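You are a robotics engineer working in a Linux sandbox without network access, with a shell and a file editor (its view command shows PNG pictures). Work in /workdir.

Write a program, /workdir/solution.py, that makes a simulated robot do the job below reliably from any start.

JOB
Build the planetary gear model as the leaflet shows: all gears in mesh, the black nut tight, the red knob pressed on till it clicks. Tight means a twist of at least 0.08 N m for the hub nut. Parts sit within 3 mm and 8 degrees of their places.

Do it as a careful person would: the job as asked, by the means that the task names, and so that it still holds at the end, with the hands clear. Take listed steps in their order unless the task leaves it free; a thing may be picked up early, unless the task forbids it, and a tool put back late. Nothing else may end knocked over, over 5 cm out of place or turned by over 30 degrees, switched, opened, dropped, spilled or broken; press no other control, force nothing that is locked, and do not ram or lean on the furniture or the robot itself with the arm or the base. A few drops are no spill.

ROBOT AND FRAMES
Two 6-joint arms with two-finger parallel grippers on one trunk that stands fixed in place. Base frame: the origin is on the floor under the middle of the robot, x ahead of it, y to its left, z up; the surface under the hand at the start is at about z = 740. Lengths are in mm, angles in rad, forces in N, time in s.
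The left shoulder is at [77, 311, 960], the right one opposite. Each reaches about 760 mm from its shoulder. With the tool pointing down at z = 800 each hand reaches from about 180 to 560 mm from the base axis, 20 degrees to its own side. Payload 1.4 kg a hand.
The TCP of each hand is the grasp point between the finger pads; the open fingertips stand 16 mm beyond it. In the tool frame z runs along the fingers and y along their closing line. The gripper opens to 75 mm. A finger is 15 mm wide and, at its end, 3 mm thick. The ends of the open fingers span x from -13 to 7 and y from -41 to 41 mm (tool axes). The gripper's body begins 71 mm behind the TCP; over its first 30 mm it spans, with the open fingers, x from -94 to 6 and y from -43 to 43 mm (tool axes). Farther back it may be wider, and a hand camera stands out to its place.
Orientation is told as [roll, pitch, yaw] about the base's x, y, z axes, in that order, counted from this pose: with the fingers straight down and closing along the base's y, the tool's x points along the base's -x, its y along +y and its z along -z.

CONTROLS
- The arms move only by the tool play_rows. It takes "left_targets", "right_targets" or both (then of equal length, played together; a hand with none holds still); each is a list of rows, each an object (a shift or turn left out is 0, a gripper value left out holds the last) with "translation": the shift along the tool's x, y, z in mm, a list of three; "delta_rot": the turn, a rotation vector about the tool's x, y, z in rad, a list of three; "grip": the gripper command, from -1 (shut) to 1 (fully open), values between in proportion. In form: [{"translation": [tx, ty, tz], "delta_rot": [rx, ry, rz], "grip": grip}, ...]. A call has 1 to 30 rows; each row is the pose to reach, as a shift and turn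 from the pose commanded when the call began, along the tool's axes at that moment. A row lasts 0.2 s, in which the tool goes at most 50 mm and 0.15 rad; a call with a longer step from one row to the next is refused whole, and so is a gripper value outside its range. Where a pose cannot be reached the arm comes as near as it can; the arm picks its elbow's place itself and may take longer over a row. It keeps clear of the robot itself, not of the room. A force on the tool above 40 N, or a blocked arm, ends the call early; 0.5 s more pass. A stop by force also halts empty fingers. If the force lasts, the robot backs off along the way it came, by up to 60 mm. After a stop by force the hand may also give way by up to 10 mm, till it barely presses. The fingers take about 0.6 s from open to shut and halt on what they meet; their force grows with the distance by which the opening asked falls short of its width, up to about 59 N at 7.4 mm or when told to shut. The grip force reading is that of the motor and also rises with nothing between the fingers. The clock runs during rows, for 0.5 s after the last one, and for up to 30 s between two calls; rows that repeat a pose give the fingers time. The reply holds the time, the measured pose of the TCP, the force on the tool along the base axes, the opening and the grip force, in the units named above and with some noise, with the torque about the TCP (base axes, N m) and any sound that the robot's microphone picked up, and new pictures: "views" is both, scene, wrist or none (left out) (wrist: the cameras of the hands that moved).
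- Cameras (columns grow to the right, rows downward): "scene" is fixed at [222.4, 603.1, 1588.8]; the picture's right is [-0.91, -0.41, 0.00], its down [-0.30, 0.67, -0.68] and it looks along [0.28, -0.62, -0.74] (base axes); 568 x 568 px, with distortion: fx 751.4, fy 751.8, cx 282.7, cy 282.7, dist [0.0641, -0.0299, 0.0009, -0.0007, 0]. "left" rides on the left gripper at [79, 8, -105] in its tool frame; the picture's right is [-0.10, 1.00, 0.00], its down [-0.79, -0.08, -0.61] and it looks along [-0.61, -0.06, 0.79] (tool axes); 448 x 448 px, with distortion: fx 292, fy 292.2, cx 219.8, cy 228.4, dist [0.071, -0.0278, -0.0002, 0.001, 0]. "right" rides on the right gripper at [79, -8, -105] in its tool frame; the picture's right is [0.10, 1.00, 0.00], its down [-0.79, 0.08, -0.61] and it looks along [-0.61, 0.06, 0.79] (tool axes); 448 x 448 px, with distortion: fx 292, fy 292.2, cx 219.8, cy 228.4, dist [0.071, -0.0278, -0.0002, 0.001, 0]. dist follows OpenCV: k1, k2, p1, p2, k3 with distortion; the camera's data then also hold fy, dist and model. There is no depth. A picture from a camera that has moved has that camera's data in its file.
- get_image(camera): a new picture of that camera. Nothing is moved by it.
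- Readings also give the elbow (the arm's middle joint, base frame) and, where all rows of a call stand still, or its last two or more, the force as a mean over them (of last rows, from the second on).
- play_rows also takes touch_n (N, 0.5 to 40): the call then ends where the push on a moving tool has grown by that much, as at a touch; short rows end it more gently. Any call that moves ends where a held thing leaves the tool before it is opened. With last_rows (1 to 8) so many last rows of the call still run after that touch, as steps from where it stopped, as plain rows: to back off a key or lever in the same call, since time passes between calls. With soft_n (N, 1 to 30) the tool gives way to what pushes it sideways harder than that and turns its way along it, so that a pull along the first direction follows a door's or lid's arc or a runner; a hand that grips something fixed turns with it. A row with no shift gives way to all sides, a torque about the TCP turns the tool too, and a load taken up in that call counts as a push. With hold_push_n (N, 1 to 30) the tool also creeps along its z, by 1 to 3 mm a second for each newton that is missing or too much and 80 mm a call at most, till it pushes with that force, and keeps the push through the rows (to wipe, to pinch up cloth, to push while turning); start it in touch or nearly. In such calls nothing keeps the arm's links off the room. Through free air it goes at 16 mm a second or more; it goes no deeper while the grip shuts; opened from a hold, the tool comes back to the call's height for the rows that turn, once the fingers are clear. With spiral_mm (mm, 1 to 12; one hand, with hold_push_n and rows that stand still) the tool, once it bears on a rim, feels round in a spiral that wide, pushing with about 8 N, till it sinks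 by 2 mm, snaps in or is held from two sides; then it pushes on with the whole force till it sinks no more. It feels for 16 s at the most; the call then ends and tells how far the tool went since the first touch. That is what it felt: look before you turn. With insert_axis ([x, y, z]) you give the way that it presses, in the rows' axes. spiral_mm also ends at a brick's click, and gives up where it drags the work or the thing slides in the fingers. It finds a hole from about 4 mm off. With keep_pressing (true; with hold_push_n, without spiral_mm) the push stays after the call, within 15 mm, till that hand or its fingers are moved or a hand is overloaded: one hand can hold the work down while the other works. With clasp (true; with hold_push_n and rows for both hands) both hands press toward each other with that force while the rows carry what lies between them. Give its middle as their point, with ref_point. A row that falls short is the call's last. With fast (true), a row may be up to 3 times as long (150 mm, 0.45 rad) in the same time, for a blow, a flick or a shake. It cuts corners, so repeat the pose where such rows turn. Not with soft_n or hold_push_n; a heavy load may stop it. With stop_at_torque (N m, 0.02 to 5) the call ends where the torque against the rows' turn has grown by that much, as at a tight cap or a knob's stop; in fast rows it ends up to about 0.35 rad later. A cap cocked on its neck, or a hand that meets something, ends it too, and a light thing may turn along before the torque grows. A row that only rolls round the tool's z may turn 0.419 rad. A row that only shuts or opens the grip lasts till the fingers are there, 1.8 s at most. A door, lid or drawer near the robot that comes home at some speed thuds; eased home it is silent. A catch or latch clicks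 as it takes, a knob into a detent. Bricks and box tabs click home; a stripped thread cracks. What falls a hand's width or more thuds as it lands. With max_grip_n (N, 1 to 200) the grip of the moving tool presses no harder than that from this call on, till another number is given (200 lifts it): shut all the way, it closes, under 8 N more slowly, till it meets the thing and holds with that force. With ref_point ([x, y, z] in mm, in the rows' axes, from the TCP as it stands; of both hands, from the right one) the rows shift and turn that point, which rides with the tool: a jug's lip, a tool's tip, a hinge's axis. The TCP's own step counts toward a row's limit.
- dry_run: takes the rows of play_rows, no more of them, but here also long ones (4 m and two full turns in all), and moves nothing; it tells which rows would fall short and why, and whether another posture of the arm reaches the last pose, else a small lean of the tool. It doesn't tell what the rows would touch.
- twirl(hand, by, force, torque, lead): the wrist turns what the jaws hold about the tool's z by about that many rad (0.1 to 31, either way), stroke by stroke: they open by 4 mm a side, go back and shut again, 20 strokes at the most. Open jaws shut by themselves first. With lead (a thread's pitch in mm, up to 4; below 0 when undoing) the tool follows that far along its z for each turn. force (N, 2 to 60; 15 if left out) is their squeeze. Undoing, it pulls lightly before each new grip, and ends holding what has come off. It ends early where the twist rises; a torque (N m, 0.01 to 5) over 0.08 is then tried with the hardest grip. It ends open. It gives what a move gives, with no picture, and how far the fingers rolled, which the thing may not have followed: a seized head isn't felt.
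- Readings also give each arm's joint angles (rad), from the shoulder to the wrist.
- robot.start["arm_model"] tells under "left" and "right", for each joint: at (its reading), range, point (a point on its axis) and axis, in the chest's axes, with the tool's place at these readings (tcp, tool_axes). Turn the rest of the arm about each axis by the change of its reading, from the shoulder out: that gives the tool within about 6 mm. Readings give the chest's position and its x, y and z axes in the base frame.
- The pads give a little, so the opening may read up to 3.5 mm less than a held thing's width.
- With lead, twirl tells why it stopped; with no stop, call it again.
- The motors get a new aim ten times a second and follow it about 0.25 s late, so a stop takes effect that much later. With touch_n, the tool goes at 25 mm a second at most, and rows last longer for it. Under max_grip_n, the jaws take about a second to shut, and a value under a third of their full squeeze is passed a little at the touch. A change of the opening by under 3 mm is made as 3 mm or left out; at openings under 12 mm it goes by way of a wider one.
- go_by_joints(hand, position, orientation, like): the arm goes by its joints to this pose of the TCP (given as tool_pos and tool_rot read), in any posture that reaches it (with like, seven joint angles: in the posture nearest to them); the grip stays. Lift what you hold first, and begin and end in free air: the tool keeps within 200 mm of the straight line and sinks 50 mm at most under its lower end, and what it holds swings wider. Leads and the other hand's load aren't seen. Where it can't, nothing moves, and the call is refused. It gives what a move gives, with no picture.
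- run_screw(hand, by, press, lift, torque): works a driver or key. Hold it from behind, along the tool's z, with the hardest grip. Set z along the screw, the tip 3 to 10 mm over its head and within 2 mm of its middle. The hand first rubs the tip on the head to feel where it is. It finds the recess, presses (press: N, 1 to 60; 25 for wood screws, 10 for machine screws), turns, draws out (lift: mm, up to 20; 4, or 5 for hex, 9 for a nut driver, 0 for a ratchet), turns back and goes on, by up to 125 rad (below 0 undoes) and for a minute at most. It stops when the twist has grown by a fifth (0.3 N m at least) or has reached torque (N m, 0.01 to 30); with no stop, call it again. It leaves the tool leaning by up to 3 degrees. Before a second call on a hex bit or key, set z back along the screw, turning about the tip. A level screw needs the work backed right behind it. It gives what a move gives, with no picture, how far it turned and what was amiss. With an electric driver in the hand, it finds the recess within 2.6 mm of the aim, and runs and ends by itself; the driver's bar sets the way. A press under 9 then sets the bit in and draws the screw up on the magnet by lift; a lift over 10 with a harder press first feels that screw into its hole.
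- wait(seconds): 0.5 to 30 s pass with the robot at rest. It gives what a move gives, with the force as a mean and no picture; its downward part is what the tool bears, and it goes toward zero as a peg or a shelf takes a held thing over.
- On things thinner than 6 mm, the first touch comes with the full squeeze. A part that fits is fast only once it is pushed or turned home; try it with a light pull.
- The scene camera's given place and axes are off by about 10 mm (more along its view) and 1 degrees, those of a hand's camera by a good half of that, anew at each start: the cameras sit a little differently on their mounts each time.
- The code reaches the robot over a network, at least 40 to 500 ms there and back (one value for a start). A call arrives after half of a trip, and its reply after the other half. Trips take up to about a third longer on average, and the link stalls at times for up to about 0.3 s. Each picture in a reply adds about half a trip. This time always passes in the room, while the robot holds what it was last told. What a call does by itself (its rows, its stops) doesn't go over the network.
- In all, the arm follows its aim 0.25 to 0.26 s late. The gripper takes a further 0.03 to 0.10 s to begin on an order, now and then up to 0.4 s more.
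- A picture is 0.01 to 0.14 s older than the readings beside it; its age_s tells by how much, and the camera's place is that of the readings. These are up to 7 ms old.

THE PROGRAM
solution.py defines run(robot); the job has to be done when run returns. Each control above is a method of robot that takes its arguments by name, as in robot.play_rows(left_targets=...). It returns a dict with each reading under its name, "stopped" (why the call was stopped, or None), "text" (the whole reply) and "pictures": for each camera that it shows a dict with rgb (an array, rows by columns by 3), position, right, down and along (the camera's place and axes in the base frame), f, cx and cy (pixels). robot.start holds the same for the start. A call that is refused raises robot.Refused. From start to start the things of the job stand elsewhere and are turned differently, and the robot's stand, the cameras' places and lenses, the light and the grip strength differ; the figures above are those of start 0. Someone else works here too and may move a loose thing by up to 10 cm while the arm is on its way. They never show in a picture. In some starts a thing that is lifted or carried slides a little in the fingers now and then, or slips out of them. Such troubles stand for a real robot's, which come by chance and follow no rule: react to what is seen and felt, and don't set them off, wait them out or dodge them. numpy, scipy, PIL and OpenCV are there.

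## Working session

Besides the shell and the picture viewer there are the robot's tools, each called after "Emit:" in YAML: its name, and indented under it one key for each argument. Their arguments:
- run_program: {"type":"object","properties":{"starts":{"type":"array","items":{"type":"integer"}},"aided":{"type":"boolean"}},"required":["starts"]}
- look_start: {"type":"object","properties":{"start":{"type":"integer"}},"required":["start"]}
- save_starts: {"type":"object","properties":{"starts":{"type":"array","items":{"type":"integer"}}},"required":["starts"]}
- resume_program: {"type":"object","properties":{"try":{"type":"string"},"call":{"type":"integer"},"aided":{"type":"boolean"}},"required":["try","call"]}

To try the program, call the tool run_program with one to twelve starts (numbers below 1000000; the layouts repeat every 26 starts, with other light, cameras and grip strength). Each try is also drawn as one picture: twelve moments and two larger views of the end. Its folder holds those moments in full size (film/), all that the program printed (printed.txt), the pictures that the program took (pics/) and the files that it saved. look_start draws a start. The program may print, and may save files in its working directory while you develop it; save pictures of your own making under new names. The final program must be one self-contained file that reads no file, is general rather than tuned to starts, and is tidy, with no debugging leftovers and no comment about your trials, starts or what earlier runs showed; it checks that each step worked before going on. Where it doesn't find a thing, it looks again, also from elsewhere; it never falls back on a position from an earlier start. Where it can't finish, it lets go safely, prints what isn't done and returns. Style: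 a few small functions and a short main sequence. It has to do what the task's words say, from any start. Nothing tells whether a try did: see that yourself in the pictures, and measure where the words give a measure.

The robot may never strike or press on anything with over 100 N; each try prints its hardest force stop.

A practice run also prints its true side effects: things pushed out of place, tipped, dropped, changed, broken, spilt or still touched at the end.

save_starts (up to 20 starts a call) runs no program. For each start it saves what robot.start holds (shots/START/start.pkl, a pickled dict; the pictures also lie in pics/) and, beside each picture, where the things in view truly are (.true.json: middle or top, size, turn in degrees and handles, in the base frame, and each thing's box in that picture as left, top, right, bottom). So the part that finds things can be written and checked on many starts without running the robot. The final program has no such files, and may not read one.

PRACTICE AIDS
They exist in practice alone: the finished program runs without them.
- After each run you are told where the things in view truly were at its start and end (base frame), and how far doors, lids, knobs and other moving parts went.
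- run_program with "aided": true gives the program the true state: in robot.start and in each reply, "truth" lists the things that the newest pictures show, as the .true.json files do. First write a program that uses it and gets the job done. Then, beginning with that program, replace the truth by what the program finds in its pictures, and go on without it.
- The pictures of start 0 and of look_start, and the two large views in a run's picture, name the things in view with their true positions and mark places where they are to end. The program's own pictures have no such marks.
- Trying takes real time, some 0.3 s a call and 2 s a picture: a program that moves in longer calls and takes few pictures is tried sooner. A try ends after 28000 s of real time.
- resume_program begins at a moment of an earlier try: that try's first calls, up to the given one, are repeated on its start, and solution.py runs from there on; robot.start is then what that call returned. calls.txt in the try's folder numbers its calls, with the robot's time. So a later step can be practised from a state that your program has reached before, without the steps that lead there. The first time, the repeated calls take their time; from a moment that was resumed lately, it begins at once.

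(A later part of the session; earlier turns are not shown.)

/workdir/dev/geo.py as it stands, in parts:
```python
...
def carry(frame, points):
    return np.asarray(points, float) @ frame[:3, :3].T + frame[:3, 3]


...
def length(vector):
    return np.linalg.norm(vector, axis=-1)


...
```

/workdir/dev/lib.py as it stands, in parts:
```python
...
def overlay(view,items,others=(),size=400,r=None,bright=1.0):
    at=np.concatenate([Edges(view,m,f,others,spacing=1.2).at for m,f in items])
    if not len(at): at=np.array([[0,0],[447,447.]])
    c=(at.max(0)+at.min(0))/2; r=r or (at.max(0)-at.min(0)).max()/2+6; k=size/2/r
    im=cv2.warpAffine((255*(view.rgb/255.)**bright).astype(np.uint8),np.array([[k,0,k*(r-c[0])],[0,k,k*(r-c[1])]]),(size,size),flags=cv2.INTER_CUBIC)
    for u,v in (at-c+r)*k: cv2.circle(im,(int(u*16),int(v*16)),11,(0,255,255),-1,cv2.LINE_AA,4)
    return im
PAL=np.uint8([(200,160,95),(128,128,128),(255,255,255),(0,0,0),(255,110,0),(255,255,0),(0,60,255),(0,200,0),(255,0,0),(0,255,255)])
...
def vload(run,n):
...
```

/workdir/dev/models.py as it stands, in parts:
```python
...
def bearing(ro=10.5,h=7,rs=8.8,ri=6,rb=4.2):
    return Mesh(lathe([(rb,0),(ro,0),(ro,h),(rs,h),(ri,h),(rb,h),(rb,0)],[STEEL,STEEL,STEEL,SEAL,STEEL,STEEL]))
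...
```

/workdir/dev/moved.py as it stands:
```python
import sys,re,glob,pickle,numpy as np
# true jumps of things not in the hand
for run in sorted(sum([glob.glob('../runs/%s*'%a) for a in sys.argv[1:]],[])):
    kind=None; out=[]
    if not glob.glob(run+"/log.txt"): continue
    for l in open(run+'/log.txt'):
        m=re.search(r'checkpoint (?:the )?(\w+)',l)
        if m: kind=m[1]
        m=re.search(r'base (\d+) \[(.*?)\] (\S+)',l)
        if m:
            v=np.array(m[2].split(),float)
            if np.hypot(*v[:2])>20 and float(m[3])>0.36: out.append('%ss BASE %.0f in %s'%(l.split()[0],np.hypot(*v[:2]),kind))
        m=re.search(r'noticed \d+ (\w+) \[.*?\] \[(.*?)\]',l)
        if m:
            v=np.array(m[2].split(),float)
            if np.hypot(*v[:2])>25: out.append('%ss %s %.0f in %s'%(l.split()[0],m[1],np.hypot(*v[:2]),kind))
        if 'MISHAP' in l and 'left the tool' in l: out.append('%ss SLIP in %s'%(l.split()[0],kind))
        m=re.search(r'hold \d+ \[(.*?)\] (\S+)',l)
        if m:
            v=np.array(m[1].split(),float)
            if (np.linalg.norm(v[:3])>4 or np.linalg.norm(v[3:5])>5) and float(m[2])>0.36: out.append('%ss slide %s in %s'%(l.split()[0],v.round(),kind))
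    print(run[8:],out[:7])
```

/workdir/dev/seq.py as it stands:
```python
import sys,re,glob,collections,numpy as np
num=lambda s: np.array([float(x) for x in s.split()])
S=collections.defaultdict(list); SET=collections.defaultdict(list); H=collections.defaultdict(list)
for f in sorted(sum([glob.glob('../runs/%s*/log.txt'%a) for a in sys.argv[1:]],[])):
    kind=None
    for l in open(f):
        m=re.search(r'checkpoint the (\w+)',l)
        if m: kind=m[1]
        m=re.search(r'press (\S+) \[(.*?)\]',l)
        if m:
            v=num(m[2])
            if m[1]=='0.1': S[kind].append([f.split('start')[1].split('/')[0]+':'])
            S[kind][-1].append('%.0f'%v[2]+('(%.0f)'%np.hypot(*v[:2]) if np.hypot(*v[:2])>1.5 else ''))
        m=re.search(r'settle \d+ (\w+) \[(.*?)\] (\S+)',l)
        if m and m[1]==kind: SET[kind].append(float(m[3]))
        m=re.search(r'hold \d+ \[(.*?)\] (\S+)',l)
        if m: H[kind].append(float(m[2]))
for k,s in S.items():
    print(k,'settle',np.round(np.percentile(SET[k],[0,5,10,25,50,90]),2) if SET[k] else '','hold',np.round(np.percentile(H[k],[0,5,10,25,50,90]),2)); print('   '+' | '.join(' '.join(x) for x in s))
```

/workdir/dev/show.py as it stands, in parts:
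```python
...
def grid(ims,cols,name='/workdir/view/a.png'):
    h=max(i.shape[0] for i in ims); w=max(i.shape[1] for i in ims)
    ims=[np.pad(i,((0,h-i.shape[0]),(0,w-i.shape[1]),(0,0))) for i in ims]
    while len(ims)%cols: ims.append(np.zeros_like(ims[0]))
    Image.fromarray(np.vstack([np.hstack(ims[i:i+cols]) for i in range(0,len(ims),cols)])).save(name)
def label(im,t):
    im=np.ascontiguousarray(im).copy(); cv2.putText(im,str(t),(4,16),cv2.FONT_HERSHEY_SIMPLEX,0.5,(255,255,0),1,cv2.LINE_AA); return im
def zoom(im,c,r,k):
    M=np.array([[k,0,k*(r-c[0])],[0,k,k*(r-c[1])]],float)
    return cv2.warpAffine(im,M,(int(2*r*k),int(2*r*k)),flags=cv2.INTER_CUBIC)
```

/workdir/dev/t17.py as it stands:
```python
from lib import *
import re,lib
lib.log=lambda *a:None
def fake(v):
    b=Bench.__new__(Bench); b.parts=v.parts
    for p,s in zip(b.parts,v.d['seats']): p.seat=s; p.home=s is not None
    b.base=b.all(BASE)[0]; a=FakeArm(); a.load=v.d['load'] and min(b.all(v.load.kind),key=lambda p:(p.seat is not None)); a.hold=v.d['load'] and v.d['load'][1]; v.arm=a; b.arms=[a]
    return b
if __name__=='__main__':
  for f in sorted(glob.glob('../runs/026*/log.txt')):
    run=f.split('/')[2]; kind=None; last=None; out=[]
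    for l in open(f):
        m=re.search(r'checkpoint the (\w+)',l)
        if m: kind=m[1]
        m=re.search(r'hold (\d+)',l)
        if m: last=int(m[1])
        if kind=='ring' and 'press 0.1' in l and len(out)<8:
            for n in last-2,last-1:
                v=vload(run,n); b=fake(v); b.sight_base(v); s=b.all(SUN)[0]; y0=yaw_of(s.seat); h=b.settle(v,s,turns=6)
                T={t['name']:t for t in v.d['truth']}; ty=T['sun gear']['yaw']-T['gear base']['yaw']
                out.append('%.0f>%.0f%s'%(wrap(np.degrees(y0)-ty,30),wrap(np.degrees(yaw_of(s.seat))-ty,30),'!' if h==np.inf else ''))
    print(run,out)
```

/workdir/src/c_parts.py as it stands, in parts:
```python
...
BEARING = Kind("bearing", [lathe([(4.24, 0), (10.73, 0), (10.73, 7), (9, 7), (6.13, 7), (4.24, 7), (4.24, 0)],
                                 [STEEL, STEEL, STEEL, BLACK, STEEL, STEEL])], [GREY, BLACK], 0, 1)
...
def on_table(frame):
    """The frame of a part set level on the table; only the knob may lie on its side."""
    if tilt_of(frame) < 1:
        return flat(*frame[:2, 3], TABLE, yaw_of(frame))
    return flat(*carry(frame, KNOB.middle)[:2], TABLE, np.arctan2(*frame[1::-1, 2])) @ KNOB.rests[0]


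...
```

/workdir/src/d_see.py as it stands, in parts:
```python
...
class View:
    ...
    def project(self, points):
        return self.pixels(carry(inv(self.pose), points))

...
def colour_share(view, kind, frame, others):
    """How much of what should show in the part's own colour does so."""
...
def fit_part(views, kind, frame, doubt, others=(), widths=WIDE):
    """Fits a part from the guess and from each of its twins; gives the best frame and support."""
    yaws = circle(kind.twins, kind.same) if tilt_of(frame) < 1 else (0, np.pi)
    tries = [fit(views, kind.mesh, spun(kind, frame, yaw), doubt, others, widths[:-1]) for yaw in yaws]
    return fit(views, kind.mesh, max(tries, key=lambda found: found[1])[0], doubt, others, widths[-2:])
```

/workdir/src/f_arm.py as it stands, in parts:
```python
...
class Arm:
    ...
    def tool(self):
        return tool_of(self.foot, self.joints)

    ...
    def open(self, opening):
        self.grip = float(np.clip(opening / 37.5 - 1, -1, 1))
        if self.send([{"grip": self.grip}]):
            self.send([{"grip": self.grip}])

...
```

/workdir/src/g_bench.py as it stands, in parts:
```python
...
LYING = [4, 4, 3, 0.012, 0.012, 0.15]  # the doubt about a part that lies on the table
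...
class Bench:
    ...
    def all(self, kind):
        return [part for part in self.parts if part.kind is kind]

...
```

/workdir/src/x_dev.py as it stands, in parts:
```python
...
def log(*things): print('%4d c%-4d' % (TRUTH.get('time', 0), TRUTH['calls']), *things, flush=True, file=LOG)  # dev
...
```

```bash
cd /workdir; for d in runs/027_*; do echo "== $d: $(tail -1 $d/log.txt)"; grep -E "MISHAP|RECOVERY" $d/log.txt | cut -c1-160 | head -14; done; cd dev; python seq.py 027; python moved.py 027
```

```text
== runs/027_start44:  993 c536  checkpoint end
 321 c137  MISHAP Mishap("the bearing isn't where it was") 
 380 c166  MISHAP Mishap("the bearing isn't where it was") 
 438 c194  MISHAP Mishap("the bearing isn't where it was") 
 540 c260  MISHAP Mishap('the bearing is nowhere to be seen') 
 651 c328  MISHAP Mishap('the bearing is nowhere to be seen') 
 762 c396  MISHAP Mishap('the bearing is nowhere to be seen') 
 873 c464  MISHAP Mishap('the bearing is nowhere to be seen') 
 984 c532  MISHAP Mishap('the bearing is nowhere to be seen') 
== runs/027_start45: 1083 c521  checkpoint end
 335 c156  MISHAP Mishap("the bearing isn't where it was") 
 392 c188  MISHAP Mishap("the bearing isn't where it was") 
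 563 c271  MISHAP Mishap("the bearing doesn't go on") 
== runs/027_start46: 1652 c779  checkpoint end
 529 c244  MISHAP Mishap("the fingers don't get round the planet") 
 730 c342  MISHAP Mishap("the planet isn't where it was") 
== runs/027_start47: 2488 c1413 checkpoint end
 757 c326  MISHAP Mishap("the planet doesn't go on") 
 962 c415  MISHAP Mishap("the planet doesn't go on") 
1543 c695  MISHAP Mishap('the fingers missed the crank') 
1620 c735  MISHAP Mishap("the nut isn't where it was") 
1698 c795  MISHAP Mishap('the nut is nowhere to be seen') 
1776 c857  MISHAP Mishap('the nut is nowhere to be seen') 
1857 c919  MISHAP Mishap('the nut is nowhere to be seen') 
1934 c979  MISHAP Mishap('the nut is nowhere to be seen') 
2014 c1042 MISHAP Mishap('the nut is nowhere to be seen') 
2087 c1099 MISHAP Mishap('the nut is nowhere to be seen') 
2166 c1162 MISHAP Mishap('the nut is nowhere to be seen') 
2247 c1226 MISHAP Mishap('the nut is nowhere to be seen') 
2326 c1288 MISHAP Mishap('the nut is nowhere to be seen') 
2404 c1348 MISHAP Mishap('the nut is nowhere to be seen') 
== runs/027_start48: 1719 c704  checkpoint end
== runs/027_start49: 1490 c742  checkpoint end
 814 c397  MISHAP Mishap('stopped in row 7 (left hand): the held thing left the tool; the commanded pose is now the measured one') 
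== runs/027_start50: 1543 c758  checkpoint end
== runs/027_start51:  965 c537  checkpoint end
 456 c196  MISHAP Mishap("the bearing isn't where it was") 
 468 c205  MISHAP Mishap("the bearing isn't where it was") 
 484 c217  MISHAP Mishap("the bearing isn't where it was") 
 583 c282  MISHAP Mishap("the bearing isn't where it was") 
 678 c347  MISHAP Mishap("the bearing isn't where it was") 
 694 c359  MISHAP Mishap("the bearing isn't where it was") 
 804 c429  MISHAP Mishap('the bearing is nowhere to be seen') 
 905 c495  MISHAP Mishap("the bearing isn't where it was") 
 918 c504  MISHAP Mishap("the bearing isn't where it was") 
 943 c524  MISHAP Mishap("the bearing isn't where it was") 
 955 c533  MISHAP Mishap("the bearing isn't where it was") 
== runs/027_start52: 1754 c802  checkpoint end
== runs/027_start55: 1497 c676  checkpoint end
== runs/027_start56: 1457 c679  checkpoint end
== runs/027_start60: 1936 c786  checkpoint end
bearing settle [0.35 0.37 0.38 0.4  0.43 0.58] hold [0.19 0.25 0.26 0.29 0.32 0.44]
   45: 24 12 -0 -0 | 45: 30 26 25 25 | 45: 27 26 26 26 | 45: 25(2) 24 24 24 | 45: 24 23 23 23 | 45: 23 21 20 18 6 6 5 | 45: 6(2) 6(2) 6(2) 6(2) 5(2) 5(2) 4(2) | 45: 7 6 6 6 6 5(2) 5(2) | 45: 6(2) 6(2) 6(2) 6(2) 5(2) 5(2) 4(3) | 45: 6(2) 6 6 6(2) 6(2) 5(2) 5(2) | 45: 6(2) 6(2) 6(2) 6(2) 5(2) 5(2) 5(2) | 45: 6(2) 6(2) 6(2) 6(2) 6(2) 5(2) 4(2) | 45: 6 6 6 6(2) 6(2) 6(2) 6(2) | 46: 23 18(2) 7(2) 2 -0 -1 | 46: 24 19 5 -0 -1 | 46: 23 21 6 0 0 | 47: 26 21 8 0 -1 2(7) | 47: 25 25 25 19 0 -0 2 | 47: 27 21 2(2) 2(3) | 48: 25 20 4 0 0 | 48: 25 21 10 0 0 | 48: 24 21 12 -0 -0 | 49: 24 18 5 -0 -0 | 49: 24 12 0 0 | 49: 25 17 5 0 -0 | 50: 24 19 8 -0 -0 | 50: 24 17 7 0 0 | 50: 24 18 6 -0 -0 | 51: 24 20 10 -1 -1 | 51: 25 15(2) 5(2) -2(2) -2(2) | 52: 24 19(2) 8(2) -1(2) -1(2) | 52: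 24 20 6 -0 -0 | 52: 24 20 4 -1 -1 | 55: 25 18 4 1 1 | 55: 24 20 8 -0 -0 | 55: 24 18 4 0(2) -0 | 56: 24 17 4 0 -0 | 56: 24 20 8 1 0 | 56: 25 15 3 1 0 | 60: 22 6 0 0 | 60: 24 12 2 0 0 | 60: 24 14 3 0 -0
planet settle [0.36 0.36 0.37 0.4  0.43 0.46] hold [0.19 0.3  0.32 0.36 0.41 0.49]
   46: 6 -0 -0 | 46: 6 1 -0 0 | 46: 6 -0 -0 | 47: 25(3) 22 22 21 | 47: 21 22(2) 22(2) 22(2) | 47: 24 24 22 22(2) | 47: 24 24 24(2) 25(4) | 47: 25 25 24 24 | 47: 22 22 22 22 | 47: 23(2) 22 21(2) 3(4) 2(4) 3(3) 3(3) | 47: 24 24 24(2) 26(3) | 47: 26 18(6) 19(3) 19(3) | 47: 7 0 0 | 47: 6 0 0 | 47: 5 0 0 | 48: 6 0 0 | 48: 7 0 0 | 48: 6 0 0 | 49: 5 -0 0 | 49: 6 -0 1 | 49: 6 3 2 2 | 50: 6 4 4 2 0 0 | 50: 4 -0 -0 | 50: 6 1 1 | 52: 6 -0 0 | 52: 7 2 0 -0 | 52: 5 0 0 | 55: 6 4 3 0 0 | 55: 7 -0 -0 | 55: 6 3 0 1 | 56: 6 -0 -0 | 56: 6 0 0 | 56: 5 0 1 | 60: 6 2 0 0 | 60: 5 0 -0 | 60: 6 3 1 1
sun settle [0.43 0.43 0.44 0.46 0.49 0.53] hold [0.36 0.37 0.4  0.43 0.46 0.53]
   46: 38 13 4 2 1 0 -0 | 47: 36 8 -0 0 | 48: 37 11 2 2 | 49: 36 9 2 2 | 50: 36 9 1 2 | 52: 37 10 -0 -0 | 55: 35 7 4 1 1 | 56: 37 9 1 0 1 | 60: 35 14 -0 2
ring settle [0.44 0.46 0.48 0.51 0.52 0.56] hold [0.4  0.42 0.44 0.45 0.49 0.55]
   46: 4 -0 -0 | 47: 1 -1 -1 | 48: 2 -0(2) -0(2) | 49: 2 -0 -0 | 50: 1(2) 1 | 52: 2 -1 -1 | 55: 16 0(2) 0 | 56: 2 0 0 | 60: 3 -0 -0(2)
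keeper settle [0.56 0.57 0.58 0.58 0.61 0.64] hold [0.45 0.48 0.49 0.55 0.61 0.66]
   46: 0 1 | 47: 2 0 0 | 48: 0 2 | 49: 1 -1 -0 | 50: 2 -0 0 | 52: 5 -0 -0 | 55: 0 0 | 56: 0 0 | 60: 11(2) 11 11 11(2) | 60: 11(2) 2(3) -0(3) -0(3)
crank settle [0.45 0.46 0.47 0.53 0.53 0.59] hold [0.4  0.42 0.43 0.47 0.5  0.57]
   46: 8 0 0 | 47: -1 -0 | 48: 1 2 | 49: 6 0 -0 | 50: 1 1 | 52: 3 0 -1 0 | 55: 0 0 | 56: -0 -0 | 60: 0 -0
nut settle [0.28 0.3  0.34 0.36 0.39 0.48] hold [0.28 0.28 0.29 0.32 0.4  0.49]
   46: 2 2 | 48: 2 1 | 49: 0 -0 | 50: 0 0 | 52: 4(2) 0 0 | 55: 0 1 | 56: 1 1 | 60: 1 1
knob settle [0.48 0.49 0.51 0.52 0.56 0.65] hold [0.47 0.49 0.5  0.52 0.58 0.65]
   46: 1 2 1 0 | 48: 1 0 0 -0 | 49: 2 2 2 1 | 50: -1 2 -1 0 -2 | 52: 9 1 2 0 | 55: 4 3 5 1 | 56: 1 1 -0 | 60: 0 0 1 -0
027_start44 []
027_start45 []
027_start46 ['720s planet 71 in planet', '768s slide [-4.  0.  2. -0. -1. -0.] in planet']
027_start47 []
027_start48 ['422s planet 84 in planet', '422s planet 68 in planet', '457s slide [-1.  0.  1. -0.  6.  0.] in planet']
027_start49 ['584s planet 70 in planet', '814s SLIP in ring']
027_start50 ['681s planet 71 in planet']
027_start51 []
027_start52 ['695s planet 96 in planet', '1125s slide [ 0.  0.  0. -0. -7.  0.] in keeper']
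027_start55 ['784s ring 60 in ring']
027_start56 []
027_start60 ['691s planet 72 in planet']
```

```bash
cd /workdir; awk '/checkpoint the bearing/,0' runs/027_start44/log.txt | cut -c1-210 | head -110
```

```text
 161 c69   checkpoint the bearing put on
 161 c69   plan base right [ 410. -380.  740.] cost 2.67 tilt 0.00 rolls [-0.4, -0.0]
 173 c74     notice knob ['0.35', '0.64', '0.65']
 173 c74     noticed 28 knob [485.3  52.  750.3] [-0.   1.1  1.4] TRUE-me [ 0.7  0.  -1.3] foot [740.0, 758.0] tilt 90 yaw 47.0
 173 c74     base 28 [-1.3 -0.4 -0.   0.   0.  -0.1] 0.53
 173 c74   plan base right [ 410. -380.  740.] cost 1.40 tilt 0.00 rolls [-0.4, -0.0]
 177 c77     notice knob ['0.66', '0.38', '0.66']
 177 c77     noticed 29 knob [485.6  51.5 750.5] [ 0.3 -0.4  0.2] TRUE-me [ 0.4  0.5 -1.5] foot [740.0, 758.0] tilt 90 yaw 47.0
 177 c77     base 29 [ 0.6  0.3 -0.8  0.  -0.  -0.1] 0.51
 181 c78      land [0.4 0.9 1.2] [-0.  -0.1  0. ] [-1.6 -0.9  6.9 -4.3  0.9  1.2] [ 0.6  0.4 -2.7  1.7 -0.4 -0.5]
 184 c79      sink [-0.7 -0.2 -1.1] [-0.1  0.2 -0.3]
 185 c80      shut 7.3 7.6
 200 c86      put [ 1.5 -0.3  1.4  0.  -0.  -0. ]
 212 c92   sight 30 [ 408.8 -379.2  740.3] [ -0.9   0.5 -89.7] 0.45 ['0.45', '0.45']
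 218 c94   sight 31 [ 410.8 -380.6  740.1] [ -0.7  -0.3 -90.1] 0.43 ['0.43', '0.43']
 224 c96   sight 32 [ 407.1 -379.3  738.7] [ -0.4  -0.2 -89.6] 0.56 ['0.56', '0.56']
 229 c98   sight 33 [ 409.5 -380.6  739.1] [ -0.4  -0.3 -89.8] 0.51 ['0.51', '0.50']
 234 c100  sight 34 [ 409.8 -381.   740. ] [ -0.7  -0.4 -89.9] 0.52 ['0.52', '0.52']
 239 c102  sight 35 [ 409.6 -380.4  739.5] [ -0.7  -0.3 -89.9] 0.50 ['0.50', '0.50']
 244 c104  sight 36 [ 410.  -381.   737.9] [ -0.7  -0.7 -89.7] 0.50 ['0.50', '0.50']
 257 c108  sight 37 [ 415.9 -380.   741.6] [ -0.7  -0.6 -90. ] 0.53 ['0.53', '0.53']
 261 c110  sight 38 [ 415.1 -378.2  743.5] [ -0.5  -0.5 -90. ] 0.49 ['0.49', '0.49']
 261 c110  calibrated 0.66 1.9 [array([  4.9,  -4.3,   8.4,  18. , -18. , -46.3,  -0.1,   0.3,  -0.2,   7.8, -12.8,  -1.8,   2. ,  -1.2,   0.6]), array([-11.3,   1.2,   1.6,  18.5,  68. ,  23.4,  -0.3,  -0.1,  
 261 c110  checkpoint the bearing put on
 261 c110  plan bearing left [310. -40. 740.] cost 1.19 tilt 0.02 rolls [-0.4, 0.1]
 273 c113    notice planet ['0.55', '0.56']
 273 c113    noticed 39 planet [543.4  99.4 748.5] [-2.9  1.5  0.5] TRUE-me [ 3.6 -2.4 -0.5] foot [740.0, 755.0] tilt 0 yaw -172.0
 273 c113    notice planet ['0.58', '0.29']
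 273 c113    noticed 39 planet [416.1 104.4 749. ] [-8.1 -0.6  1. ] TRUE-me [ 2.9 -2.4 -1. ] foot [740.0, 755.0] tilt 0 yaw 34.0
 273 c113  rack [506.  211.3 739.5] [ 0.9 -0.1 90.2] 0.54
 273 c113    bearing [506.5 211.5 750.9] 1.0 0.67 TRUE-me [ 3.5 -1.5  0.6] foot [752.0, 759.0] tilt 0 yaw -90.0
 273 c113    bearing [506.  263.7 751.9] 1.0 0.65 TRUE-me [ 3.9 -1.7 -0.4] foot [752.0, 759.0] tilt 0 yaw -90.0
 273 c113    bearing [506.6 159.2 750.8] 1.0 0.56 TRUE-me [ 3.4 -1.1  0.7] foot [752.0, 759.0] tilt 0 yaw -90.0
 273 c113    noticed 39 bearing [506.6 159.1 754.3] [-1.6  0.1 -0.2] TRUE-me [ 3.4 -1.1  0.7] foot [752.0, 759.0] tilt 0 yaw -90.0
 273 c113  plan bearing left [310. -40. 740.] cost 0.10 tilt 0.02 rolls [-0.4, 0.1]
 279 c116    notice planet ['0.57', '0.58']
 279 c116    noticed 40 planet [544.   98.9 747.8] [ 0.7 -0.5 -0.7] TRUE-me [ 3.  -1.9  0.2] foot [740.0, 755.0] tilt 0 yaw -172.0
 279 c116  rack [507.6 211.1 736.8] [-0.2  1.7 89.2] 0.55
 279 c116    bearing [508.  263.8 748.1] 2.0 0.68 TRUE-me [ 1.9 -1.9  3.4] foot [752.0, 759.0] tilt 0 yaw -90.0
 279 c116    bearing [507.7 210.8 748.7] 2.0 0.68 TRUE-me [ 2.2 -0.9  2.8] foot [752.0, 759.0] tilt 0 yaw -90.0
 279 c116    bearing [507.4 158.4 749.8] 1.0 0.51 TRUE-me [ 2.5 -0.4  1.7] foot [752.0, 759.0] tilt 0 yaw -90.0
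 279 c116    noticed 40 bearing [507.5 158.4 753.3] [ 0.8 -0.7 -1. ] TRUE-me [ 2.5 -0.4  1.7] foot [752.0, 759.0] tilt 0 yaw -90.0
 283 c117     land [1.5 1.5 0.3] [0.2 0.1 0.3] [ -3.3  -9.4  19.1 -11.7  -2.7  -1.6] [ 1.3  3.8 -7.7  4.7  1.1  0.6]
 286 c118     sink [ 1.8  0.1 -0. ] [-0.1 -0.4 -0. ]
 287 c119     shut 20.8 21
 296 c124    hold 41 [-0.2 -0.2 -0.4 -0.   0.6  0.1] 0.43
 300 c125     put [ 0.4  0.4  0.3 -0.  -0.   0. ]
 305 c128  checkpoint the bearing put on
 305 c128  plan bearing right final cost 0.96 tilt 0.00 rolls [-0.0, -0.1]
 318 c134    notice bearing ['0.37', '0.38']
 318 c134    noticed 42 bearing [310.6 -37.  744.8] [1.  3.4 1.3] TRUE-me [ 0.4 -1.  -1.8] foot [740.0, 747.0] tilt 0 yaw -91.0
 318 c134  plan bearing right final cost -0.37 tilt 0.00 rolls [-0.0, -0.1]
 321 c137    notice bearing ['0.33', '0.33']
 321 c137  MISHAP Mishap("the bearing isn't where it was") 
 326 c140  checkpoint the bearing put on
 326 c140  plan bearing left [310. -40. 740.] cost 1.32 tilt 0.01 rolls [0.2, -0.1]
 337 c145  rack [505.5 211.3 738.8] [ 0.4  1.  89.8] 0.58
 337 c145    bearing [506.1 263.6 750.3] 1.0 0.65 TRUE-me [ 3.8 -1.6  1.2] foot [752.0, 759.0] tilt 0 yaw -90.0
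 337 c145    bearing [506.  211.2 750.6] 1.0 0.55 TRUE-me [ 3.9 -1.2  0.9] foot [752.0, 759.0] tilt 0 yaw -90.0
 337 c145    noticed 44 bearing [506.1 211.2 754.1] [-2.  -0.1 -0.5] TRUE-me [ 3.9 -1.2  0.9] foot [752.0, 759.0] tilt 0 yaw -90.0
 337 c145  plan bearing left [310. -40. 740.] cost 0.11 tilt 0.02 rolls [0.2, -0.1]
 341 c148  rack [505.8 211.6 738.1] [ 0.4  0.5 89.9] 0.57
 341 c148    bearing [506.6 264.  749.9] 1.0 0.67 TRUE-me [ 3.4 -2.   1.6] foot [752.0, 759.0] tilt 0 yaw -90.0
 341 c148    bearing [506.5 211.5 750. ] 1.0 0.50 TRUE-me [ 3.5 -1.5  1.5] foot [752.0, 759.0] tilt 0 yaw -90.0
 341 c148    noticed 45 bearing [506.5 211.5 753.5] [ 0.4  0.3 -0.7] TRUE-me [ 3.5 -1.5  1.5] foot [752.0, 759.0] tilt 0 yaw -90.0
 345 c149     land [-0.5  1.  -0.5] [ 0.2  0.1 -0. ] [-0.8 -0.4 -1.6 -0.6 -2.5  1.6] [ 1.6  3.9 -7.   4.9  2.1  0. ]
 348 c150     sink [ 0.2  0.9 -0.4] [ 0.2 -0.1  0.1]
 349 c151     shut 20.1 21
 358 c156    hold 46 [-0.6 -0.2 -0.5 -0.   0.2  0. ] 0.43
 362 c157     put [ 0.8  0.8 -6.2 -0.  -0.   0. ]
 367 c160  checkpoint the bearing put on
 367 c160  plan bearing right final cost 0.96 tilt 0.00 rolls [-0.0, -0.1]
 380 c166    notice bearing ['0.30', '0.31']
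 380 c166  MISHAP Mishap("the bearing isn't where it was") 
 385 c169  checkpoint the bearing put on
 385 c169  plan bearing left [310. -40. 740.] cost 1.38 tilt 0.02 rolls [0.3, 0.1]
 394 c173  rack [504.8 210.4 738.6] [ 0.4  0.7 89.8] 0.60
 394 c173    bearing [505.5 262.4 750.4] 1.0 0.54 TRUE-me [ 4.4 -0.5  1.1] foot [752.0, 759.0] tilt 0 yaw -90.0
 394 c173    noticed 48 bearing [505.6 262.5 753.9] [-1.4 -0.7 -1.1] TRUE-me [ 4.4 -0.5  1.1] foot [752.0, 759.0] tilt 0 yaw -90.0
 394 c173  plan bearing left [310. -40. 740.] cost 0.15 tilt 0.02 rolls [0.3, 0.1]
 398 c176  rack [505.9 211.6 738.4] [ 0.7  0.5 90. ] 0.58
 398 c176    bearing [506.4 263.6 750.4] 1.0 0.52 TRUE-me [ 3.5 -1.6  1.1] foot [752.0, 759.0] tilt 0 yaw -90.0
 398 c176    noticed 49 bearing [506.5 263.6 753.9] [0.9 1.1 0. ] TRUE-me [ 3.5 -1.6  1.1] foot [752.0, 759.0] tilt 0 yaw -90.0
 402 c177     land [ 0.2  1.  -0.3] [-0.2  0.1  0.1] [-3.1 -2.   2.5 -1.3  2.7  1.8] [ 2.9  4.7 -8.   5.4  1.  -0.7]
 405 c178     sink [ 0.4  0.1 -0.1] [ 0.3 -0.2  0.1]
 406 c179     shut 20.8 21
 416 c184    hold 50 [ 0.1 -0.2 -0.2  0.   0.  -0.2] 0.45
 420 c185     put [  2.   -2.9 -12.7  -0.   -0.    0. ]
 424 c188  checkpoint the bearing put on
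 424 c188  plan bearing right final cost 0.96 tilt 0.00 rolls [-0.0, -0.1]
 438 c194    notice bearing ['0.30', '0.27']
 438 c194  MISHAP Mishap("the bearing isn't where it was") 
 443 c197  checkpoint the bearing put on
 445 c200    notice bearing ['0.24']
 451 c205  spot bearing [('0.82', array([309., -35.])), ('0.81', array([308., -34.]))]
 455 c208    notice bearing ['0.23']
 469 c215    notice rack ['0.61', '0.61']
 469 c215    noticed 56 rack [506.4 213.  749.1] [0.4 1.5 0.7] 
 469 c215  rack [506.9 211.5 737.7] [-0.1  0.2 90. ] 0.54
 511 c244  spot bearing [('0.79', array([309., -34.])), ('0.77', array([307., -28.])), ('0.72', array([309., -49.])), ('0.69', array([ 523., -266.])), ('0.66', array([ 522., -263.])), ('0.57', array([ 527., -25
 521 c249    notice bearing ['0.25']
 533 c255  rack [506.2 211.9 739.2] [ 0.7  0.6 90. ] 0.61
 540 c260  rack [510.  211.5 733.8] [ 0.4  1.2 89.7] 0.63
 540 c260  MISHAP Mishap('the bearing is nowhere to be seen') 
 546 c263  checkpoint the bearing put on
 556 c268    notice bearing ['0.30']
 562 c273  spot bearing [('0.80', array([308., -34.])), ('0.78', array([309., -35.]))]
 565 c276    notice bearing ['0.28']
 579 c283    notice rack ['0.60', '0.60']
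 579 c283    noticed 77 rack [506.8 211.6 749. ] [-3.4 -0.   5.2] 
```

```bash
cd /workdir; for s in 45 51; do echo == $s; awk '/checkpoint the bearing/,0' runs/027_start$s/log.txt | grep -E "notice bearing|noticed [0-9]+ bearing|MISHAP|put \[|plan|settle|press" | cut -c1-190 | head -48; done; echo; grep -E "notice bearing" runs/02[67]*/log.txt | grep -vE "start(44|45|51)" | cut -c1-100
```

```text
== 45
 134 c63   plan base right [ 350. -460.  740.] cost 3.60 tilt 0.00 rolls [-1.7, -0.0]
 146 c67   plan base right [ 350. -460.  740.] cost 2.30 tilt 0.00 rolls [-1.7, -0.0]
 171 c79      put [ 0.9 -0.7  2.   0.  -0.  -0. ]
 213 c98   plan bearing right final cost 1.86 tilt 0.01 rolls [1.6, -0.7]
 221 c101    noticed 34 bearing [460.    9.5 760.7] [1.8 2.3 6.4] TRUE-me [-0.  -1.5 -5.7] foot [752.0, 759.0] tilt 0 yaw -90.0
 221 c101  plan bearing right final cost 0.97 tilt 0.01 rolls [1.6, -0.7]
 224 c104    noticed 35 bearing [460.1  10.6 758.2] [ 0.1  1.  -2.5] TRUE-me [-0.1 -2.6 -3.2] foot [752.0, 759.0] tilt 0 yaw -90.0
 255 c117     press 0.1 [ 0.4 -0.1 23.8  0.  -0.1 -0.2] TRUE-me [3.5 1.6 0.3] foot [779.0, 787.0] tilt 1 yaw 60.0
 262 c119     press 0.25 [ 1.1  0.1 12.3  0.4 -0.2 -0.5] TRUE-me [3.6 1.6 0. ] foot [767.0, 775.0] tilt 1 yaw 60.0
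 268 c121     press 0.45 [ 0.6 -0.  -0.1  0.2  0.1 -0.6] TRUE-me [4.5 1.1 0.5] foot [755.0, 762.0] tilt 1 yaw 60.0
 275 c123     press 0.7 [ 0.4 -0.3 -0.3  0.  -0.2 -0.2] TRUE-me [4.9 1.8 0.9] foot [755.0, 762.0] tilt 1 yaw 61.0
 279 c127    settle 42 bearing [ 0.1  0.   0.2 -0.1 -0.3 -0.2] 0.40 col 0.98 TRUE-me [5.  0.2 0.7] foot [755.0, 762.0] tilt 1 yaw 61.0
 279 c127  plan bearing left [290. -40. 740.] cost 1.52 tilt 0.01 rolls [1.2, -0.3]
 290 c132    noticed 43 bearing [455.6  59.3 754.4] [-3.1 -0.3  0.3] TRUE-me [4.4 0.7 0.6] foot [752.0, 759.0] tilt 0 yaw -90.0
 290 c132  plan bearing left [290. -40. 740.] cost 0.25 tilt 0.02 rolls [1.2, -0.3]
 293 c135    noticed 44 bearing [456.1  60.3 754.1] [ 0.5  1.  -0.3] TRUE-me [ 3.9 -0.3  0.9] foot [752.0, 759.0] tilt 0 yaw -90.0
 315 c144     put [ 1.7 -1.4  0.7 -0.  -0.   0. ]
 320 c147  plan bearing right final cost 1.00 tilt 0.00 rolls [0.2, 0.0]
 332 c153    notice bearing ['0.44', '0.43']
 332 c153    noticed 46 bearing [290.8 -31.8 744.7] [2.5 6.8 1.2] TRUE-me [-0.8 -5.2 -1.7] foot [740.0, 747.0] tilt 0 yaw 151.0
 332 c153  plan bearing right final cost -0.35 tilt 0.00 rolls [0.2, 0.0]
 335 c156    notice bearing ['0.34', '0.35']
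 335 c156  MISHAP Mishap("the bearing isn't where it was") 
 339 c159  plan bearing left [290. -40. 740.] cost 1.38 tilt 0.01 rolls [-0.1, -0.1]
 350 c164    noticed 48 bearing [458.  113.6 753.6] [-1.3  1.9 -0.6] TRUE-me [ 2.  -1.6  1.4] foot [752.0, 759.0] tilt 0 yaw -90.0
 350 c164  plan bearing left [290. -40. 740.] cost 0.09 tilt 0.02 rolls [-0.1, -0.1]
 353 c167    noticed 49 bearing [458.9 112.  753.4] [ 0.9 -1.6 -0.2] TRUE-me [ 1.1 -0.   1.6] foot [752.0, 759.0] tilt 0 yaw -90.0
 372 c176     put [ 1.5 -2.5 -5.6 -0.  -0.  -0. ]
 377 c179  plan bearing right final cost 1.00 tilt 0.00 rolls [0.2, 0.0]
 389 c185    notice bearing ['0.45', '0.31']
 389 c185    noticed 51 bearing [290.9 -29.8 750.3] [2.4 7.7 6.8] TRUE-me [-0.9 -6.2 -0.3] foot [747.0, 754.0] tilt 0 yaw -119.0
 389 c185  plan bearing right final cost -0.34 tilt 0.00 rolls [0.2, 0.0]
 392 c188    notice bearing ['0.27', '0.26']
 392 c188  MISHAP Mishap("the bearing isn't where it was") 
 399 c194    notice bearing ['0.40']
 399 c194    noticed 53 bearing [290.4 -30.9 750. ] [-0.5  0.9  5.3] TRUE-me [-0.4 -5.1 -0. ] foot [747.0, 754.0] tilt 0 yaw -119.0
 399 c194  plan bearing right final cost -0.20 tilt 0.00 rolls [-0.0, 0.0]
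 401 c197    notice bearing ['0.44', '0.44']
 401 c197    noticed 54 bearing [290.7 -30.9 749.1] [ 0.3  0.  -0.9] TRUE-me [-0.7 -5.1  0.9] foot [747.0, 754.0] tilt 0 yaw -119.0
 401 c197  plan bearing right final cost -0.22 tilt 0.00 rolls [-0.0, 0.0]
 404 c200    notice bearing ['0.39', '0.28']
 404 c200    noticed 55 bearing [291.6 -30.7 750.4] [0.9 0.2 1.4] TRUE-me [-1.6 -5.3 -0.4] foot [747.0, 754.0] tilt 0 yaw -119.0
 426 c211     press 0.1 [ 0.7 -0.3 29.6 -0.7 -0.9 -0.1] TRUE-me [4.7 1.2 0.2] foot [783.0, 792.0] tilt 3 yaw 167.0
 433 c213     press 0.25 [ 0.9 -0.1 25.9 -0.1 -0.9 -0.2] TRUE-me [4.2 0.8 0.2] foot [779.0, 788.0] tilt 4 yaw 167.0
 440 c215     press 0.45 [ 0.8 -0.2 24.9 -0.2 -0.4 -0.9] TRUE-me [4.7 1.1 0.4] foot [778.0, 787.0] tilt 4 yaw 166.0
 446 c217     press 0.7 [ 0.6 -0.1 24.8 -0.1 -0.1 -1.3] TRUE-me [4.8 1.  0.7] foot [778.0, 787.0] tilt 5 yaw 166.0
 466 c228     press 0.1 [ 0.2  0.3 27.3 -0.2  0.5  1.1] TRUE-me [ 4.9  1.  -1.3] foot [780.0, 789.0] tilt 4 yaw 165.0
 472 c230     press 0.25 [ 0.1  0.3 26.3  0.5  0.2 -0.2] TRUE-me [ 4.7  1.  -1.3] foot [779.0, 788.0] tilt 4 yaw 164.0
== 51
 147 c67   plan base right [ 370. -460.  740.] cost 4.55 tilt 0.45 rolls [-0.2, -0.0]
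 160 c72     notice planet ['0.54', '0.54']
 160 c72     noticed 27 planet [605.1  29.4 750.5] [-12.9  -2.1   2.5] TRUE-me [ 3.9  1.6 -2.5] foot [740.0, 755.0] tilt 0 yaw 54.0
 160 c72   plan base right [ 370. -460.  740.] cost 3.27 tilt 0.45 rolls [-0.2, -0.0]
 164 c75     notice planet ['0.55', '0.54']
 164 c75     noticed 28 planet [604.9  30.1 750.3] [-0.2  0.7 -0.3] TRUE-me [ 4.1  0.9 -2.3] foot [740.0, 755.0] tilt 0 yaw 54.0
 187 c84      put [ 4.9 -2.7 -0.9 -0.  -0.  -0. ]
 245 c106  plan bearing right final cost 1.73 tilt 0.01 rolls [-1.4, -0.1]
 263 c110    noticed 37 bearing [457.2  10.4 758.5] [-0.5  3.4  5.3] TRUE-me [ 2.8 -2.4 -3.5] foot [752.0, 759.0] tilt 0 yaw -90.0
 263 c110  plan bearing right final cost 0.58 tilt 0.01 rolls [-1.4, -0.1]
 266 c113    noticed 38 bearing [457.5  10.  757.4] [ 0.3 -0.4 -1.2] TRUE-me [ 2.5 -2.  -2.4] foot [752.0, 759.0] tilt 0 yaw -90.0
 290 c124     press 0.1 [ 0.3 -0.5 23.8  0.2  0.  -0.1] TRUE-me [2.6 2.5 0.8] foot [779.0, 787.0] tilt 2 yaw -75.0
 297 c126     press 0.25 [ 0.7 -0.3 19.8  0.1  0.1 -0.5] TRUE-me [2.  2.3 1.1] foot [775.0, 783.0] tilt 2 yaw -75.0
 304 c128     press 0.45 [ 0.9 -0.2 10.1  0.1  0.1 -0.7] TRUE-me [1.9 3.  0.4] foot [766.0, 773.0] tilt 2 yaw -76.0
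 311 c130     press 0.7 [ 0.5 -0.7 -0.6 -0.1  0.4 -0.6] TRUE-me [3.  2.3 0.4] foot [755.0, 762.0] tilt 1 yaw -75.0
 318 c132     press 1 [ 0.7 -0.6 -0.6 -0.   0.2 -0.5] TRUE-me [2.9 1.7 1. ] foot [755.0, 762.0] tilt 1 yaw -75.0
 323 c136    settle 46 bearing [ 0.  -0.2  0.2  0.  -0.  -0.7] 0.38 col 1.00 TRUE-me [ 3.4  1.3 -0.3] foot [755.0, 762.0] tilt 1 yaw -75.0
 323 c136  plan bearing right final cost 2.15 tilt 0.02 rolls [-1.7, 0.1]
 331 c140    noticed 47 bearing [458.1  62.  756.3] [-0.5  2.8  2.3] TRUE-me [ 1.9 -2.  -1.3] foot [752.0, 759.0] tilt 0 yaw -90.0
 331 c140  plan bearing right final cost 3.26 tilt 0.24 rolls [0.0, 0.1]
 338 c143    noticed 48 bearing [459.5  64.3 757.5] [1.4 2.3 1.2] TRUE-me [ 0.5 -4.3 -2.5] foot [752.0, 759.0] tilt 0 yaw -90.0
 366 c155     press 0.1 [-0.8 -0.3 24.7  0.2  0.1 -0.4] TRUE-me [0.7 1.9 1.2] foot [781.0, 788.0] tilt 0 yaw -148.0
 373 c157     press 0.25 [ 2.  -0.3 15.1  0.  -1.1 -0.7] TRUE-me [-0.1  1.9  2. ] foot [771.0, 779.0] tilt 2 yaw -148.0
 380 c159     press 0.45 [ 2.2 -0.3  4.7 -0.  -0.5 -0.5] TRUE-me [0.8 1.8 1.7] foot [761.0, 768.0] tilt 1 yaw -148.0
 386 c161     press 0.7 [ 2.2 -0.5 -1.8 -0.  -0.3 -0.5] TRUE-me [0.1 1.9 1.9] foot [755.0, 762.0] tilt 0 yaw -148.0
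 393 c163     press 1 [ 2.4 -0.4 -2.  -0.3 -0.7 -0.3] TRUE-me [0.6 2.6 2.7] foot [755.0, 762.0] tilt 0 yaw -147.0
 398 c167    settle 56 bearing [-0.   0.1 -0.1 -0.2  0.   0.6] 0.52 col 0.81 TRUE-me [2.6 1.6 0.2] foot [755.0, 762.0] tilt 0 yaw -147.0
 398 c167  plan bearing left [270. -20. 740.] cost 1.65 tilt 0.01 rolls [-0.8, -0.3]
 410 c172    noticed 57 bearing [460.3 111.8 756.2] [ 0.5 -0.1  2.2] TRUE-me [-0.3  0.2 -1.2] foot [752.0, 759.0] tilt 0 yaw -90.0
 410 c172  plan bearing left [270. -20. 740.] cost 0.32 tilt 0.03 rolls [-0.8, -0.3]
 414 c175    noticed 58 bearing [458.8 110.3 755.7] [-1.5 -1.5 -0.4] TRUE-me [ 1.2  1.7 -0.7] foot [752.0, 759.0] tilt 0 yaw -90.0
 434 c184     put [ 2.2 -0.6 -2.1 -0.   0.   0. ]
 439 c187  plan bearing right final cost 1.11 tilt 0.00 rolls [0.3, -0.2]
 453 c193    notice planet ['0.52', '0.52']
 453 c193    noticed 60 planet [341.1 -23.5 750.6] [-5.9  6.2  2.6] TRUE-me [ 2.9 -4.5 -2.6] foot [740.0, 755.0] tilt 0 yaw 151.0
 453 c193    notice bearing ['0.37', '0.37']
 453 c193    noticed 60 bearing [266.3 -12.7 747.7] [-1.6  6.7  4.2] TRUE-me [ 3.7 -4.3 -4.7] foot [740.0, 747.0] tilt 0 yaw -89.0
 453 c193  plan bearing right final cost -0.28 tilt 0.00 rolls [0.3, -0.2]
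 456 c196    notice planet ['0.52', '0.51']
 456 c196    noticed 61 planet [341.2 -23.  750.8] [0.1 0.5 0.2] TRUE-me [ 2.8 -5.  -2.8] foot [740.0, 755.0] tilt 0 yaw 151.0
 456 c196    notice bearing ['0.34', '0.35']
 456 c196  MISHAP Mishap("the bearing isn't where it was") 
 465 c202    notice bearing ['0.37']
 465 c202    noticed 62 bearing [267.4 -12.3 744.3] [ 1.1  0.4 -3.4] TRUE-me [ 2.6 -4.7 -1.3] foot [740.0, 747.0] tilt 0 yaw -89.0
 465 c202  plan bearing right final cost 0.76 tilt 0.00 rolls [0.3, -0.2]
 468 c205    notice planet ['0.51', '0.50']
 468 c205    noticed 63 planet [341.2 -23.6 750.7] [ 0.  -0.6 -0.1] TRUE-me [ 2.8 -4.4 -2.7] foot [740.0, 755.0] tilt 0 yaw 151.0
 468 c205    notice bearing ['0.36', '0.35']

runs/026_start27/log.txt: 410 c176    notice bearing ['0.44', '0.18', '0.43']
runs/026_start27/log.txt: 414 c179    notice bearing ['0.37', '0.36']
runs/026_start28/log.txt: 191 c91     notice bearing ['0.55', '0.15', '0.55']
runs/026_start28/log.txt: 194 c94     notice bearing ['0.44', '0.14', '0.44']
runs/026_start28/log.txt: 297 c142    notice bearing ['0.55', '0.15', '0.54']
runs/026_start28/log.txt: 299 c145    notice bearing ['0.43', '0.14', '0.44']
runs/026_start28/log.txt: 398 c193    notice bearing ['0.52', '0.14', '0.52']
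runs/026_start28/log.txt: 401 c196    notice bearing ['0.45', '0.14', '0.46']
runs/026_start31/log.txt: 314 c144    notice bearing ['0.59', '0.59']
runs/026_start31/log.txt: 317 c147    notice bearing ['0.50', '0.51']
runs/026_start31/log.txt: 431 c197    notice bearing ['0.61', '0.62']
runs/026_start31/log.txt: 434 c200    notice bearing ['0.54', '0.55']
runs/026_start43/log.txt: 278 c129    notice bearing ['0.61', '0.19', '0.60']
runs/026_start43/log.txt: 281 c132    notice bearing ['0.55', '0.17', '0.55']
runs/026_start43/log.txt: 387 c180    notice bearing ['0.59', '0.18', '0.59']
runs/026_start43/log.txt: 390 c183    notice bearing ['0.56', '0.08', '0.56']
runs/027_start46/log.txt: 300 c132    notice bearing ['0.57', '0.13', '0.58']
runs/027_start46/log.txt: 302 c135    notice bearing ['0.49', '0.11', '0.50']
runs/027_start46/log.txt: 408 c185    notice bearing ['0.56', '0.13', '0.56']
runs/027_start46/log.txt: 411 c188    notice bearing ['0.49', '0.13', '0.49']
runs/027_start47/log.txt: 397 c168    notice bearing ['0.53', '0.54']
runs/027_start47/log.txt: 400 c171    notice bearing ['0.43', '0.43']
runs/027_start47/log.txt: 528 c228    notice bearing ['0.53', '0.53']
runs/027_start47/log.txt: 533 c231    notice bearing ['0.42', '0.42']
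runs/027_start50/log.txt: 269 c127    notice bearing ['0.51', '0.52']
runs/027_start50/log.txt: 271 c130    notice bearing ['0.47', '0.46']
runs/027_start50/log.txt: 376 c180    notice bearing ['0.51', '0.52']
runs/027_start50/log.txt: 379 c183    notice bearing ['0.45', '0.45']
runs/027_start50/log.txt: 482 c234    notice bearing ['0.54', '0.55']
runs/027_start50/log.txt: 484 c237    notice bearing ['0.47', '0.47']
runs/027_start52/log.txt: 365 c161    notice bearing ['0.53', '0.52']
runs/027_start52/log.txt: 368 c164    notice bearing ['0.43', '0.43']
runs/027_start52/log.txt: 481 c214    notice bearing ['0.50', '0.49']
runs/027_start52/log.txt: 484 c217    notice bearing ['0.44', '0.44']
```

```bash
cd /workdir/dev; cat > t19.py <<'E'
from t17 import *
ims=[]
for run,n in [('027_start44',42),('027_start44',43),('027_start45',46),('027_start45',47),('027_start51',60),('027_start51',61),('027_start52',0),('026_start27',0)]:
    if not n: n=int(re.findall(r'notice bearing.*\n.*noticed (\d+)',open(f'../runs/{run}/log.txt').read())[1])
    v=vload(run,n); b=fake(v); p=min((p for p in b.all(BEARING) if p.seat is None),key=lambda p:length(p.centre-v.tool[:3,3]))
    f,s=fit_part([v],BEARING,on_table(p.frame),LYING)
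    c=v.project(carry(f,BEARING.middle))
    ims+=[label(zoom(v.rgb,c,36,3.3),f'{run} {n} {s:.2f} col {colour_share(v,BEARING,f,[]):.2f}'[4:]),overlay(v,[(BEARING.mesh,f)],size=237,r=36),zoom(PAL[v.colours],c,36,3.3)]
grid(ims,6)
E
python t19.py
```

```text
(no output)
```

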